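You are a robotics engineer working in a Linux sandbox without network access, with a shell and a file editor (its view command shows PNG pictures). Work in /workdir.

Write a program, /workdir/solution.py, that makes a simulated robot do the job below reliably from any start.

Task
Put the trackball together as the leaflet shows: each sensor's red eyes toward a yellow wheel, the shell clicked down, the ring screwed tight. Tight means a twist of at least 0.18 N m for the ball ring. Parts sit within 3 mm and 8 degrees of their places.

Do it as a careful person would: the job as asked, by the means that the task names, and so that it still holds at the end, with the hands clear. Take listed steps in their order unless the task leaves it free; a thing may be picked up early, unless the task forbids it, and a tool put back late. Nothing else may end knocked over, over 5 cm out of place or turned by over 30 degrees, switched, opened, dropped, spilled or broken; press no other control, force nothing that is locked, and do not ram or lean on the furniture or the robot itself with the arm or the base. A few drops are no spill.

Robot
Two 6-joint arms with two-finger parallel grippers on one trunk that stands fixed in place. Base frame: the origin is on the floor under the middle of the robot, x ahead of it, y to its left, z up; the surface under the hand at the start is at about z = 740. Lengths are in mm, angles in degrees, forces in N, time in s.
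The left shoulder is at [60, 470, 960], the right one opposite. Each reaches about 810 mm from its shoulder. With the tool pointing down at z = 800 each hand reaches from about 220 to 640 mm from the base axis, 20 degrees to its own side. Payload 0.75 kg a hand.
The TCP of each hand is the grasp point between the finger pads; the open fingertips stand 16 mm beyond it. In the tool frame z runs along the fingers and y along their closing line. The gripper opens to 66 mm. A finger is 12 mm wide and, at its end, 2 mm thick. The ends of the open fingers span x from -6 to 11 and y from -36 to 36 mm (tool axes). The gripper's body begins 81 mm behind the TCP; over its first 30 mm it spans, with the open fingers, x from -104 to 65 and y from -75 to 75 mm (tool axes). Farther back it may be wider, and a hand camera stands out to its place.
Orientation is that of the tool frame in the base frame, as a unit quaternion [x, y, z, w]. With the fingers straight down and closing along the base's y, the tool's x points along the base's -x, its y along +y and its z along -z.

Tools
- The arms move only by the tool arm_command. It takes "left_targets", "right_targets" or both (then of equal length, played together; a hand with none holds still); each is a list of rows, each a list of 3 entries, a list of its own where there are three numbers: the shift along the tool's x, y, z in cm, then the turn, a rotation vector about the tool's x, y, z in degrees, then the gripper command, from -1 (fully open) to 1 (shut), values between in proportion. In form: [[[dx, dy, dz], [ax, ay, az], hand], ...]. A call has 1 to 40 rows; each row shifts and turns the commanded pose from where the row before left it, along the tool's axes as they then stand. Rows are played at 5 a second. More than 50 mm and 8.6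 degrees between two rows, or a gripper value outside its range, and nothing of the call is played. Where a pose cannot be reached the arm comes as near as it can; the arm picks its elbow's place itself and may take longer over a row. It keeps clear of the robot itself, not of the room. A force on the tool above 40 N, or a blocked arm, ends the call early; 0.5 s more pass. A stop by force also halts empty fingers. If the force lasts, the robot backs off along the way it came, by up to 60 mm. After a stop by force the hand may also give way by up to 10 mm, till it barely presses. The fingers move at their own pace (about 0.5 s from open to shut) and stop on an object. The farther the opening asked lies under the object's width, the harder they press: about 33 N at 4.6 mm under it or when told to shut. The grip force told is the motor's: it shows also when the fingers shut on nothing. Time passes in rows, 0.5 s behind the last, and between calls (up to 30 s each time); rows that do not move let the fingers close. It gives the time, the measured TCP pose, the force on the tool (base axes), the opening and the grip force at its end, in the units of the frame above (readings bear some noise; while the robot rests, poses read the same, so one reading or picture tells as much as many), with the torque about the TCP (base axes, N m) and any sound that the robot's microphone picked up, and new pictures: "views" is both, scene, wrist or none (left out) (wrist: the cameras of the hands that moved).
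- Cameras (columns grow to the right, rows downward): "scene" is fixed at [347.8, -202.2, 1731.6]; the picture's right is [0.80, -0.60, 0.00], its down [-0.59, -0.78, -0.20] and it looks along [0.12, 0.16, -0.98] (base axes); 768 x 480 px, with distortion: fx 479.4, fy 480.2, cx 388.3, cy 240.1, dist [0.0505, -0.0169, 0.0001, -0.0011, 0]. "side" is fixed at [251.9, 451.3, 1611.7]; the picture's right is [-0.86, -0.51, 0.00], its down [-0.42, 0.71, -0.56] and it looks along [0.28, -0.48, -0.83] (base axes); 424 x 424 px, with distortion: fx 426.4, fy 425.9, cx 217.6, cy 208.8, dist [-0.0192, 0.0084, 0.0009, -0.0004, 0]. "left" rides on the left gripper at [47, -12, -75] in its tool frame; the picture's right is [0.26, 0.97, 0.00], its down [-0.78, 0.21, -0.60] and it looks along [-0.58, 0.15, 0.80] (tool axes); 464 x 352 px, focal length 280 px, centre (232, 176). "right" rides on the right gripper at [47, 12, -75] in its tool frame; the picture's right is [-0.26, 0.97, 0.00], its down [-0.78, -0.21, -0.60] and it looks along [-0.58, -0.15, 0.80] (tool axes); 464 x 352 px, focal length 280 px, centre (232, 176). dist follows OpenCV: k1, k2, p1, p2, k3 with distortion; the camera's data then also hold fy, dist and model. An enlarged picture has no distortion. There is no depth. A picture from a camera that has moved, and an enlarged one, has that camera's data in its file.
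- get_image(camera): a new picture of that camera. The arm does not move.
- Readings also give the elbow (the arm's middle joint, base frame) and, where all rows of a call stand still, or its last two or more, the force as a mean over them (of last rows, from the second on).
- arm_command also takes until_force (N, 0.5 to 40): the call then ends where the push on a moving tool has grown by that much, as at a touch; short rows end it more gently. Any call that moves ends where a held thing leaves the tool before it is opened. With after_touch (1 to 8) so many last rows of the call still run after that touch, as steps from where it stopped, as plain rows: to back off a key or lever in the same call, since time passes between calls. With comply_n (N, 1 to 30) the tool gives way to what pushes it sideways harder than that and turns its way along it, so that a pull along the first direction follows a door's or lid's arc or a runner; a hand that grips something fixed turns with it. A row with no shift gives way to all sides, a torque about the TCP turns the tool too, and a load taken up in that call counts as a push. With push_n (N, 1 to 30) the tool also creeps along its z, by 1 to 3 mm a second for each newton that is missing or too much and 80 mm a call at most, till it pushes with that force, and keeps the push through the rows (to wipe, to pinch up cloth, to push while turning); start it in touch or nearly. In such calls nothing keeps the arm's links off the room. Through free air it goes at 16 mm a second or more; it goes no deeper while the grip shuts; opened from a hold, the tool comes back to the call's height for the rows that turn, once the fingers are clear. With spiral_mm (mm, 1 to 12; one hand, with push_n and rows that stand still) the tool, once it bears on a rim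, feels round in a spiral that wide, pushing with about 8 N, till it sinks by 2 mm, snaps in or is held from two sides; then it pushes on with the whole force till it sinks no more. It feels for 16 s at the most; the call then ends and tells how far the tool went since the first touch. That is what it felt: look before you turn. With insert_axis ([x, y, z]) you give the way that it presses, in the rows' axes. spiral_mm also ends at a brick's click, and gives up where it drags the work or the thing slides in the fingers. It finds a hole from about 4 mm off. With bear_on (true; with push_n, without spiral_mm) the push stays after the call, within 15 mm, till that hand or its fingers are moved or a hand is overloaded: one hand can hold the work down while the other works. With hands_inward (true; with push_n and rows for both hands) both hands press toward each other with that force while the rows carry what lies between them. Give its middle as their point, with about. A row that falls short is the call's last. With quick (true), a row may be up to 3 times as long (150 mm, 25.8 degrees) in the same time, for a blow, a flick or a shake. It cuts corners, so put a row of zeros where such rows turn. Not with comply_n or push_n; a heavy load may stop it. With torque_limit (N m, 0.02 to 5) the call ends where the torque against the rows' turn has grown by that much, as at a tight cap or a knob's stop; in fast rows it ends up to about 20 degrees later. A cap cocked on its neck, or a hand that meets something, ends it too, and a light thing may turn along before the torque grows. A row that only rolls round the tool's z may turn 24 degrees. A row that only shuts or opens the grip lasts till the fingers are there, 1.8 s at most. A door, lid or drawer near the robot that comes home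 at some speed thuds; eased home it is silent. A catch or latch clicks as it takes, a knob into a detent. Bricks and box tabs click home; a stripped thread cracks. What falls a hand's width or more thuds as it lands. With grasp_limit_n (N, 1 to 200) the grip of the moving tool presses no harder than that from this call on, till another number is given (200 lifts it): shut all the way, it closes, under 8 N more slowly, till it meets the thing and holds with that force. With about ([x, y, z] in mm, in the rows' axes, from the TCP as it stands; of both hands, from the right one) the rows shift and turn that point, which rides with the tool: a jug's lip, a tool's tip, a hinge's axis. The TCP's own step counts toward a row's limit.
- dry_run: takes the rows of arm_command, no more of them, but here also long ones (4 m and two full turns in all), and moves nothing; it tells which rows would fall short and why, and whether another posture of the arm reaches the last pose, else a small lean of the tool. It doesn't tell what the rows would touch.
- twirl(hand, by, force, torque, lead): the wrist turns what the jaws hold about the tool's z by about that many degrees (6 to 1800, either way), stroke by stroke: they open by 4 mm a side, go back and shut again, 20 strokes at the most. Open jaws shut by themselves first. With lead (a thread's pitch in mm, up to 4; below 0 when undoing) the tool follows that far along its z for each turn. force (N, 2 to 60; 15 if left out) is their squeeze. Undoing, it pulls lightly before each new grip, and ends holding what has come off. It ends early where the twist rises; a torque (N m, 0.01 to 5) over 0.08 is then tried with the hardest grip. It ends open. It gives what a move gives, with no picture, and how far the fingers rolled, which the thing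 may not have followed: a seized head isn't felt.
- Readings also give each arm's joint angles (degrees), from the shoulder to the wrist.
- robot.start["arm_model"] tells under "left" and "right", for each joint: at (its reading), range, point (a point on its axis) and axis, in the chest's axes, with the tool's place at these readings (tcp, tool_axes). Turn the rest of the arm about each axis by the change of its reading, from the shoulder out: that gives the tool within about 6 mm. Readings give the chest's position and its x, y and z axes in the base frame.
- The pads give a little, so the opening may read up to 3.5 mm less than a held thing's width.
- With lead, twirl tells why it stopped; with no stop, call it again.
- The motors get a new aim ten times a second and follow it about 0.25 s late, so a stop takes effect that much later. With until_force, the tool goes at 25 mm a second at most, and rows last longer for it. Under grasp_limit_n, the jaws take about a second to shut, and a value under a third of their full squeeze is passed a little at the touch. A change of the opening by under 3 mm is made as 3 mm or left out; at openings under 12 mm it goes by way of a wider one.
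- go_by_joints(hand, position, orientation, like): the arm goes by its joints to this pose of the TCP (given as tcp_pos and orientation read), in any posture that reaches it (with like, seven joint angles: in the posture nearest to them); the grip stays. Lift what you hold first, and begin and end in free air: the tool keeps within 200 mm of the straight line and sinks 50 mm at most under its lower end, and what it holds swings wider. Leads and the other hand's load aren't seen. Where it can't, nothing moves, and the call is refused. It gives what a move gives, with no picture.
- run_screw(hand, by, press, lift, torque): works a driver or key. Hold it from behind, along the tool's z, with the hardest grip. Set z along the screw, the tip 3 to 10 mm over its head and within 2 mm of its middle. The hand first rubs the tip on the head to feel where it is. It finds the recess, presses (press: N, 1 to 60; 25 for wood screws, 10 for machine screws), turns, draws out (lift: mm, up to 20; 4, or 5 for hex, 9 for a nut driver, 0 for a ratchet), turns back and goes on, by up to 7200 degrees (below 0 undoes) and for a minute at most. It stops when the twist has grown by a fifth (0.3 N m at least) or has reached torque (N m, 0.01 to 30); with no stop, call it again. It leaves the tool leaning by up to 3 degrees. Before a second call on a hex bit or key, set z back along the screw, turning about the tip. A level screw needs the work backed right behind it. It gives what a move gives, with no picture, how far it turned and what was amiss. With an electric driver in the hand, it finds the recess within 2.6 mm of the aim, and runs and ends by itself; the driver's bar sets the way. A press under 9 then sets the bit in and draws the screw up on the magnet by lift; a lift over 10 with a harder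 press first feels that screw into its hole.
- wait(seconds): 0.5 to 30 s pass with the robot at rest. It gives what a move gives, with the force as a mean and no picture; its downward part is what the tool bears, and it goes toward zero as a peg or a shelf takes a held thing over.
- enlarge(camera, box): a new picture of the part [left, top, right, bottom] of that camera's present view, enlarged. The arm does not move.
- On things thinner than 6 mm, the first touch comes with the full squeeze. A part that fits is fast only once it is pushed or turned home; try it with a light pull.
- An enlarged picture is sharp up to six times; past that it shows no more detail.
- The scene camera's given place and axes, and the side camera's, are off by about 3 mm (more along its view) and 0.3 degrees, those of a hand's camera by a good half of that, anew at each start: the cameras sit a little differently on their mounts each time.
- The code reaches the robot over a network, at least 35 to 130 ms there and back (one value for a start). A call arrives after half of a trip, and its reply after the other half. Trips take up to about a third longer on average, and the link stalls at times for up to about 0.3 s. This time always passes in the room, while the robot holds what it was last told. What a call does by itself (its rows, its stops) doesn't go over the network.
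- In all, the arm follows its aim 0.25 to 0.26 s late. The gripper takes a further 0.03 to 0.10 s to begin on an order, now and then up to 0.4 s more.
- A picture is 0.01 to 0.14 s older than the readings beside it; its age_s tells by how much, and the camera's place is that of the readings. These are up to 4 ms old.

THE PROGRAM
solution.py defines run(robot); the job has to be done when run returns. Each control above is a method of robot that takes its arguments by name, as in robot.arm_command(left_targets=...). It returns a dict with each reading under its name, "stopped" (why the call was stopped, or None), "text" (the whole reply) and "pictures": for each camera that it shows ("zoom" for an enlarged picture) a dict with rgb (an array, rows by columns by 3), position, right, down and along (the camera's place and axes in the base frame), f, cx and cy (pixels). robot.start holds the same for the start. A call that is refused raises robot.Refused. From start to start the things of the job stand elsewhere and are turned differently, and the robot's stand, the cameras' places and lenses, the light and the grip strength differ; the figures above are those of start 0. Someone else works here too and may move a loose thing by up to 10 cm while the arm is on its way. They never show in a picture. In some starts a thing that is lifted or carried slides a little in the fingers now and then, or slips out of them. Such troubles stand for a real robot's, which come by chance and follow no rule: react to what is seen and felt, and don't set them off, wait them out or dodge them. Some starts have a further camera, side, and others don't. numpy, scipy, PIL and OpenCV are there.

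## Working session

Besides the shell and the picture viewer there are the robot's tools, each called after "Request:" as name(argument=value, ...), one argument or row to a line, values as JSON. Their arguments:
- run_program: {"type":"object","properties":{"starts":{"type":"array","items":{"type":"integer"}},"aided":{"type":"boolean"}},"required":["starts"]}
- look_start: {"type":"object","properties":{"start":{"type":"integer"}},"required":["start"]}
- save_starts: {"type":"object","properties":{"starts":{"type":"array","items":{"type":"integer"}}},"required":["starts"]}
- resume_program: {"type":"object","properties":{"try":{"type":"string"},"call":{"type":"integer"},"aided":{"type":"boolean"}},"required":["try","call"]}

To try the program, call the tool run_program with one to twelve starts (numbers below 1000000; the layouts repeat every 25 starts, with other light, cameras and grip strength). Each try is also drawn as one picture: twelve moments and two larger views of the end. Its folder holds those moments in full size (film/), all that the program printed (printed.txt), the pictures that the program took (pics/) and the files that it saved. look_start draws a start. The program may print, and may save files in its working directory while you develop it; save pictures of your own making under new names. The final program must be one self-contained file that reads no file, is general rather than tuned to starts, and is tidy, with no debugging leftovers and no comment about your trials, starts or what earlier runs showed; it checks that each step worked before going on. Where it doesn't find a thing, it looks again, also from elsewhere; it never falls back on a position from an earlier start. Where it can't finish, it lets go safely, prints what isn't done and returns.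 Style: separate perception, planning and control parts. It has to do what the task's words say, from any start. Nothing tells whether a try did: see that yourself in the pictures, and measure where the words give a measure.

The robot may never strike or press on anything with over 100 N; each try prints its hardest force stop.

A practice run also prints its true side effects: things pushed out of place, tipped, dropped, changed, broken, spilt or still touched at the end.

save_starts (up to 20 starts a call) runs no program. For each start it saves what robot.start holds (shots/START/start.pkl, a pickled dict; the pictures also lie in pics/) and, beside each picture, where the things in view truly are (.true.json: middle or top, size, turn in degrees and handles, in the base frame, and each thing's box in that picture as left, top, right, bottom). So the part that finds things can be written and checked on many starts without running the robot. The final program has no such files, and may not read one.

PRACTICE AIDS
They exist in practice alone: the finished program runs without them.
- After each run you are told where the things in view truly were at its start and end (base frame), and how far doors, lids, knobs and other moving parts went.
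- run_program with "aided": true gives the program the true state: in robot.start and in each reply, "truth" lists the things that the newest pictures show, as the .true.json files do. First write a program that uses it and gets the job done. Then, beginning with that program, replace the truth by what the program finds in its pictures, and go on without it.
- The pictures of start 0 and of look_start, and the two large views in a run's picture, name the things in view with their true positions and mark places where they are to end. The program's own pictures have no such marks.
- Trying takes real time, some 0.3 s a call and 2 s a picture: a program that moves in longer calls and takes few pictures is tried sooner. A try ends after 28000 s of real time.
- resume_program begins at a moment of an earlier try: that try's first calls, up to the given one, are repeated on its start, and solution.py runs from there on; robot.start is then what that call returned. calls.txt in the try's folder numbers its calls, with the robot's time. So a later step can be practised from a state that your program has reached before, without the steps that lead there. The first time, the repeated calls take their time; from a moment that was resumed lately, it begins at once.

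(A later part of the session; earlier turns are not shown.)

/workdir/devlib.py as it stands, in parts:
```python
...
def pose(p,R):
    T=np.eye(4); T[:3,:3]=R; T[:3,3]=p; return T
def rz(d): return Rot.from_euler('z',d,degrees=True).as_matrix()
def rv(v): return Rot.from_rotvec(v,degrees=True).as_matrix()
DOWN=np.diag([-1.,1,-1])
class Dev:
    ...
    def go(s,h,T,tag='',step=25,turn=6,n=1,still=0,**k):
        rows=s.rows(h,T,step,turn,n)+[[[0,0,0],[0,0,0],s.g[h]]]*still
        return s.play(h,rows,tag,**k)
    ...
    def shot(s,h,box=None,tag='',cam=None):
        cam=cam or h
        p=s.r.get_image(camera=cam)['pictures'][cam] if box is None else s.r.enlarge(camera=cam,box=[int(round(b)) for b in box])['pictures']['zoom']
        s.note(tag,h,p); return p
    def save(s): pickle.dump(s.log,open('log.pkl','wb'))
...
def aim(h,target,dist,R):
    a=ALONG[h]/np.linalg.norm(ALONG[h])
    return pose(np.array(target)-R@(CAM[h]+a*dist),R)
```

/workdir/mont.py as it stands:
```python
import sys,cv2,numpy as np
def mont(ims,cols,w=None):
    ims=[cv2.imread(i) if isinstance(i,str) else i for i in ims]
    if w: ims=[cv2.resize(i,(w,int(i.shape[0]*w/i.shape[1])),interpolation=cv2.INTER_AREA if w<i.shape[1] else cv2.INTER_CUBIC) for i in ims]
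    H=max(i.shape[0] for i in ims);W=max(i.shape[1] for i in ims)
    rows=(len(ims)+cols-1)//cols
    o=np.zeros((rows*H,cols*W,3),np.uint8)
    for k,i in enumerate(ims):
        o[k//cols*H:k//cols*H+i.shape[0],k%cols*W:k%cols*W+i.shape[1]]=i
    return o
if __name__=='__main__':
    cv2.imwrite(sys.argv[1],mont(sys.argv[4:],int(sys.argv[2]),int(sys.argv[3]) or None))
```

View /workdir/v/a.png

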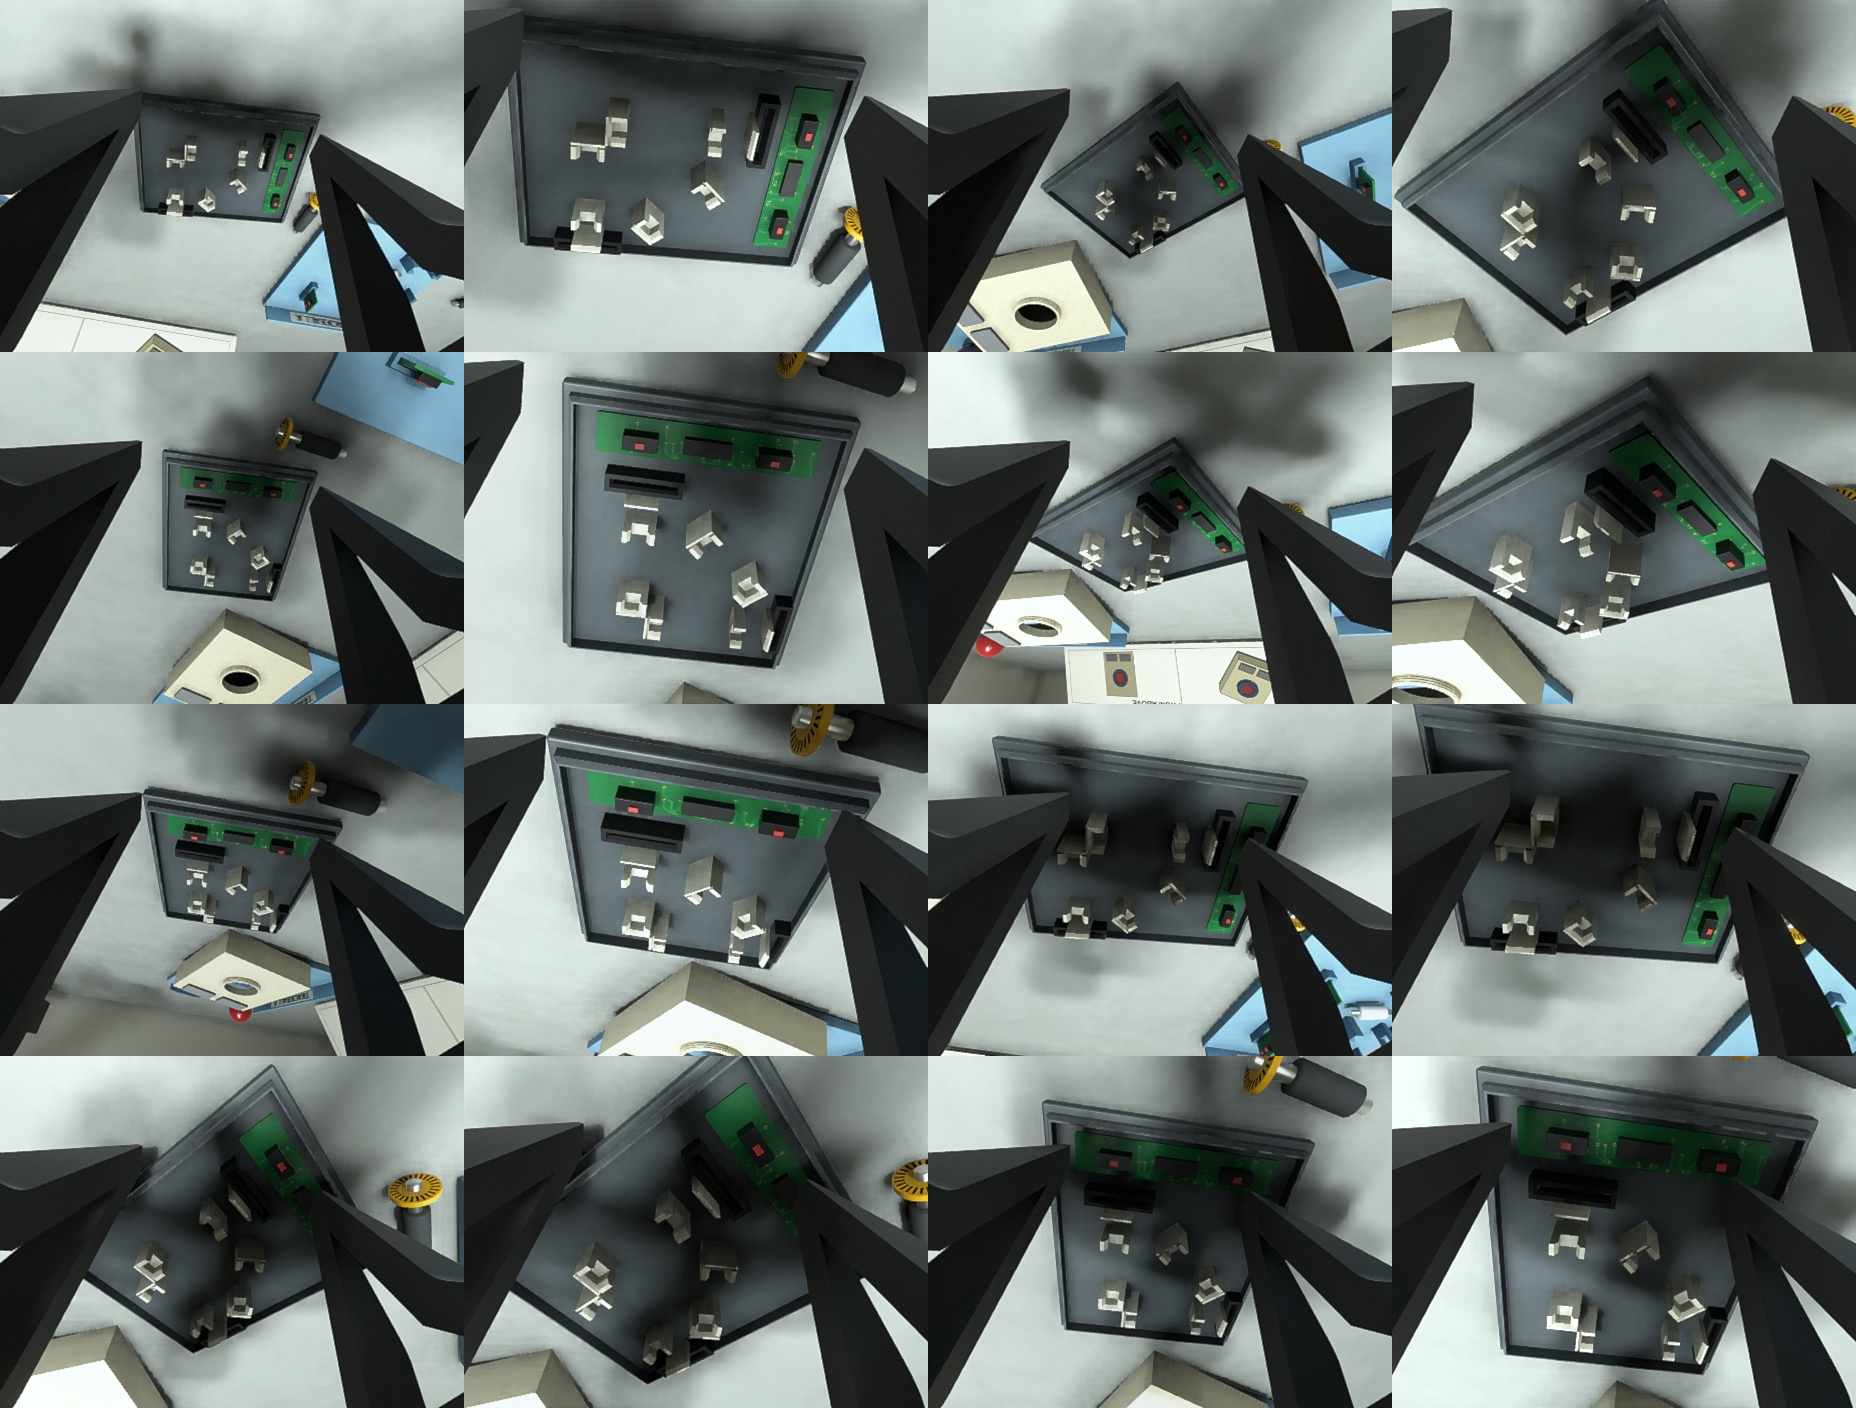

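```bash
cd /workdir; cat > solution.py <<'E'
import sys; sys.path.insert(0,'/workdir')
from devlib import *
def run(robot):
    d=Dev(robot); h='left'
    d.go('right',pose([280,-330,1000],DOWN))
    B=np.array([439,23,748.])
    for yaw,tilt,dist,boxes in [(0,0,230,[[160,130,237,188],[160,175,237,233],[220,125,297,183]]),(-90,0,230,[[175,135,252,193],[175,195,252,253],[225,185,302,243]]),(-90,-20,200,[[165,130,242,188],[165,180,242,238],[225,175,302,233],[135,75,212,133]])]:
        R=rz(yaw)@DOWN@rv([0,tilt,0])
        T=aim(h,B,dist,R)
        d.go(h,T,still=2)
        w=75*280/dist
        d.shot(h,[232-w*1.32,176-w,232+w*1.32,176+w],tag='basez')
        for b in boxes: d.shot(h,b,tag='clip')
    d.go(h,pose([280,330,1000],DOWN))
    for cam in('scene','side'):
        p=robot.start['pictures'][cam]; v=B-p['position']; z=v@p['along']
        u=np.array([p['cx']+p['f']*(v@p['right'])/z,p['cy']+p['f']*(v@p['down'])/z]); w=p['f']*80/z
        d.shot(h,[*(u-w),*(u+w)],cam=cam,tag=cam)
    d.save()
E
```

```text
(no output)
```

Request:
run_program(
  starts=[20],
)

```text
start 20: the program ran to its end; ended at 15 s after 20 calls; force stops 0; side effects: none; picture: runs/007_start20/film.png
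truly, at the start (base frame, mm): trackball base middle [439.0, 23.0, 752.0], turned -171.0 degrees; encoder roller middle [469.0, 116.0, 748.0], turned -2.0 degrees; sensor board middle [577.0, 166.0, 762.0], turned -93.0 degrees; encoder roller middle [552.0, 396.0, 748.0], turned -52.0 degrees; sensor board middle [503.0, 170.0, 762.0], turned -93.0 degrees; idler roller middle [520.0, 234.0, 756.0], turned -75.0 degrees; tracker ball middle [544.0, -283.0, 773.0], turned -102.0 degrees; trackball shell middle [497.0, -147.0, 766.0], turned -15.0 degrees; ball ring middle [454.0, -308.0, 753.0], turned 167.0 degrees; shell holder middle [524.0, -205.0, 754.0], turned -102.0 degrees; roller holder middle [548.0, 220.0, 754.0], turned -93.0 degrees
truly, at the end (base frame, mm): trackball base middle [439.0, 23.0, 752.0], turned -171.0 degrees; encoder roller middle [469.0, 116.0, 748.0], turned -2.0 degrees; sensor board middle [577.0, 166.0, 762.0], turned -93.0 degrees; encoder roller middle [552.0, 396.0, 748.0], turned -52.0 degrees; sensor board middle [503.0, 170.0, 762.0], turned -93.0 degrees; idler roller middle [520.0, 234.0, 756.0], turned -75.0 degrees; tracker ball middle [544.0, -283.0, 773.0], turned -102.0 degrees; trackball shell middle [497.0, -147.0, 766.0], turned -15.0 degrees; ball ring middle [454.0, -308.0, 753.0], turned 167.0 degrees; shell holder middle [524.0, -205.0, 754.0], turned -102.0 degrees; roller holder middle [548.0, 220.0, 754.0], turned -93.0 degrees
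```

```bash
cd /workdir; R=$(ls -d runs/* | tail -1); ls $R/pics/*.png | tr '\n' ' '; P=($(ls $R/pics/*.png | grep -v 000_)); python3 mont.py v/a.png 4 0 ${P[1]} ${P[2]} ${P[3]} ${P[5]} ${P[6]} ${P[7]} ${P[9]} ${P[10]} ${P[11]} ${P[12]}; python3 mont.py v/b.png 2 900 ${P[13]} ${P[14]}
```

```text
runs/007_start20/pics/000_left.png runs/007_start20/pics/000_right.png runs/007_start20/pics/000_scene.png runs/007_start20/pics/000_side.png runs/007_start20/pics/003_zoom.png runs/007_start20/pics/004_zoom.png runs/007_start20/pics/005_zoom.png runs/007_start20/pics/006_zoom.png runs/007_start20/pics/009_zoom.png runs/007_start20/pics/010_zoom.png runs/007_start20/pics/011_zoom.png runs/007_start20/pics/012_zoom.png runs/007_start20/pics/014_zoom.png runs/007_start20/pics/015_zoom.png runs/007_start20/pics/016_zoom.png runs/007_start20/pics/017_zoom.png runs/007_start20/pics/018_zoom.png runs/007_start20/pics/021_zoom.png runs/007_start20/pics/022_zoom.png 
```

View /workdir/v/a.png

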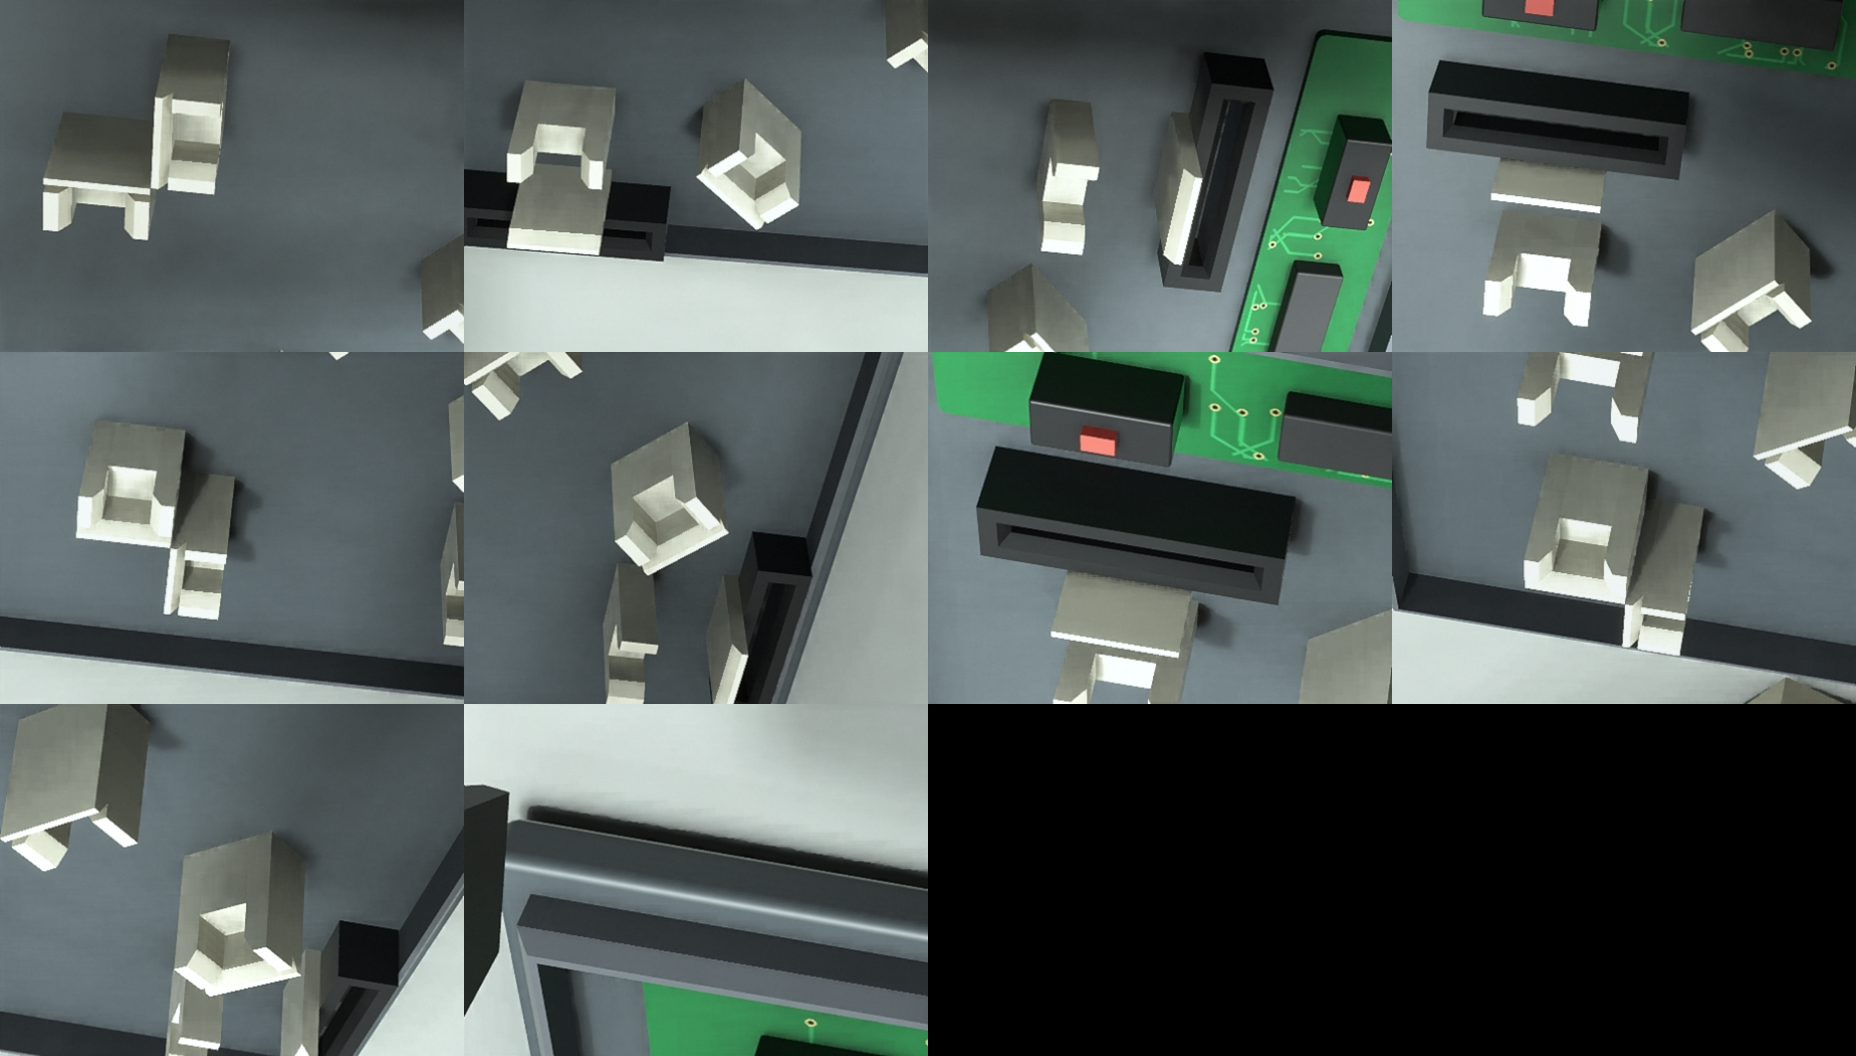

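View /workdir/v/b.png

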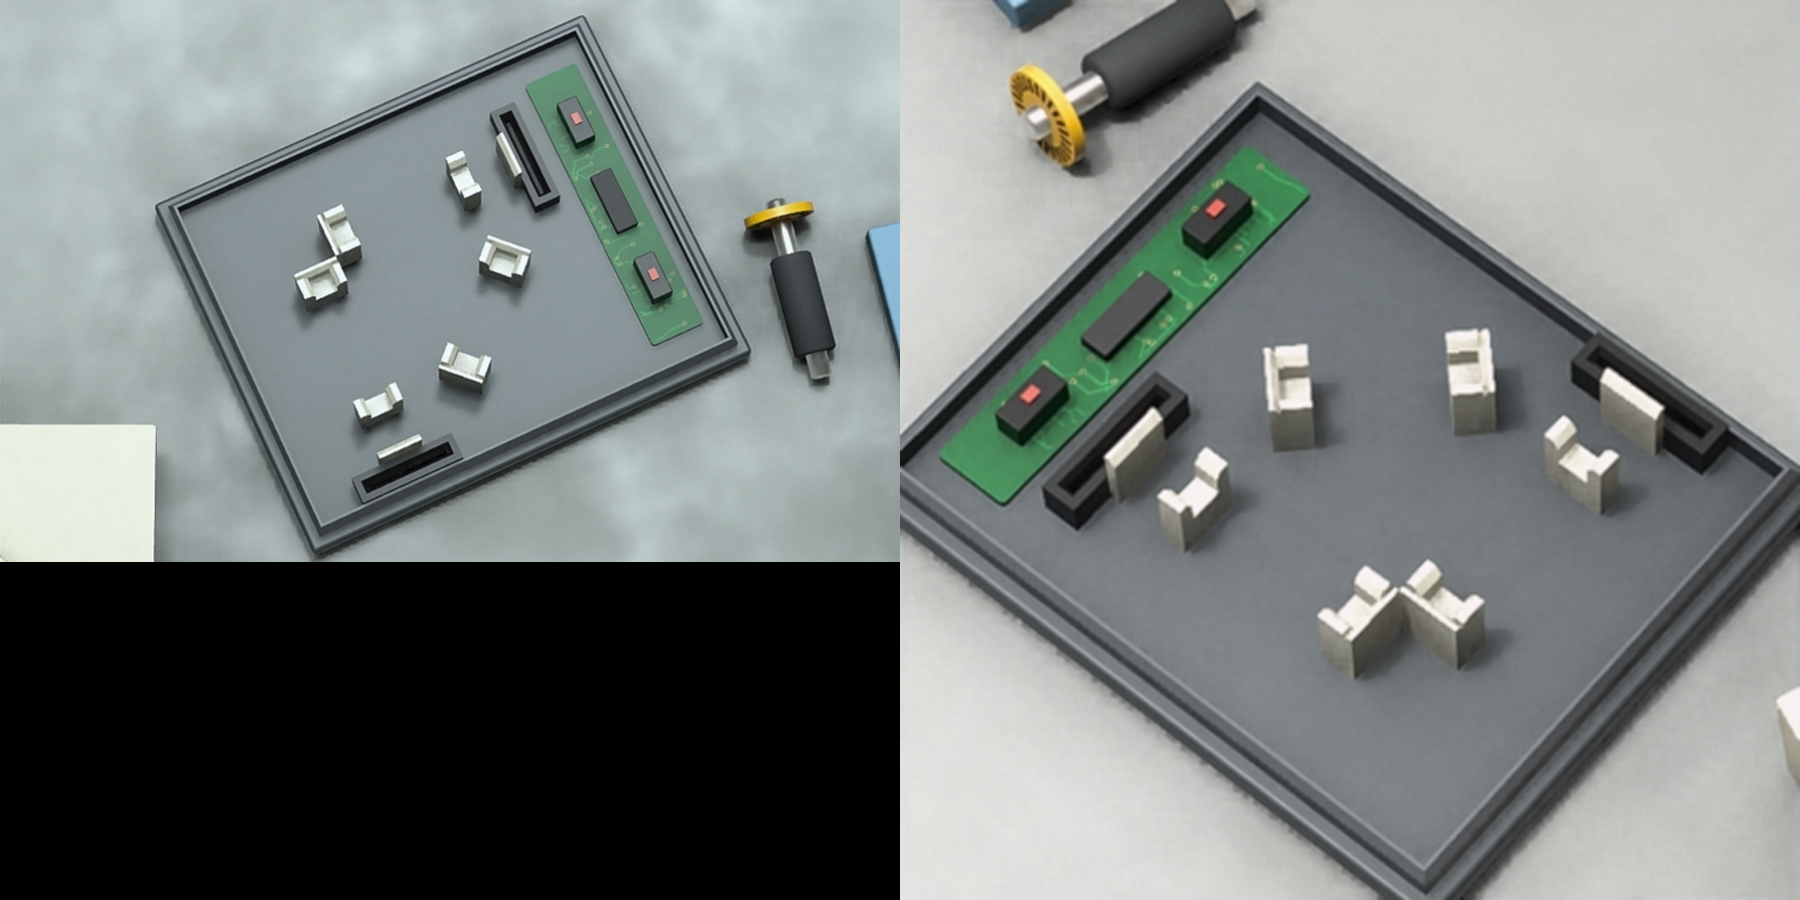

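```bash
cd /workdir; cat > ortho.py <<'E'
import numpy as np,cv2,pickle,sys
def proj(p,X):
    v=X-p['position']; z=v@p['along']
    return np.stack([p['cx']+p['f']*(v@p['right'])/z,p['cy']+p['f']*(v@p['down'])/z],-1)
def ortho(p,c,yaw,z,W,H,s,grid=10):
    gx,gy=np.meshgrid((np.arange(W*s)-W*s/2)/s,-(np.arange(H*s)-H*s/2)/s)
    a=np.radians(yaw); X=np.stack([c[0]+gx*np.cos(a)-gy*np.sin(a),c[1]+gx*np.sin(a)+gy*np.cos(a),0*gx+z],-1)
    u=proj(p,X).astype(np.float32)-0.5
    o=cv2.remap(p['rgb'][...,::-1].copy(),u[...,0],u[...,1],cv2.INTER_CUBIC)
    for x in range(-int(W/2//grid)*grid,W//2+1,grid):
        for y in range(-int(H/2//grid)*grid,H//2+1,grid):
            cv2.drawMarker(o,(int(W*s/2+x*s),int(H*s/2-y*s)),(0,0,255) if x and y else (0,255,255),cv2.MARKER_CROSS,7,1)
    return o
if __name__=='__main__':
    L=pickle.load(open('runs/007_start20/log.pkl','rb'))
    p=[l['pic'] for l in L if l['tag']=='scene'][0]
    cv2.imwrite('v/a.png',np.hstack([ortho(p,(439,23),-171,z,130,150,7) for z in (745,763)]))
E
python3 ortho.py
```

```text
(no output)
```

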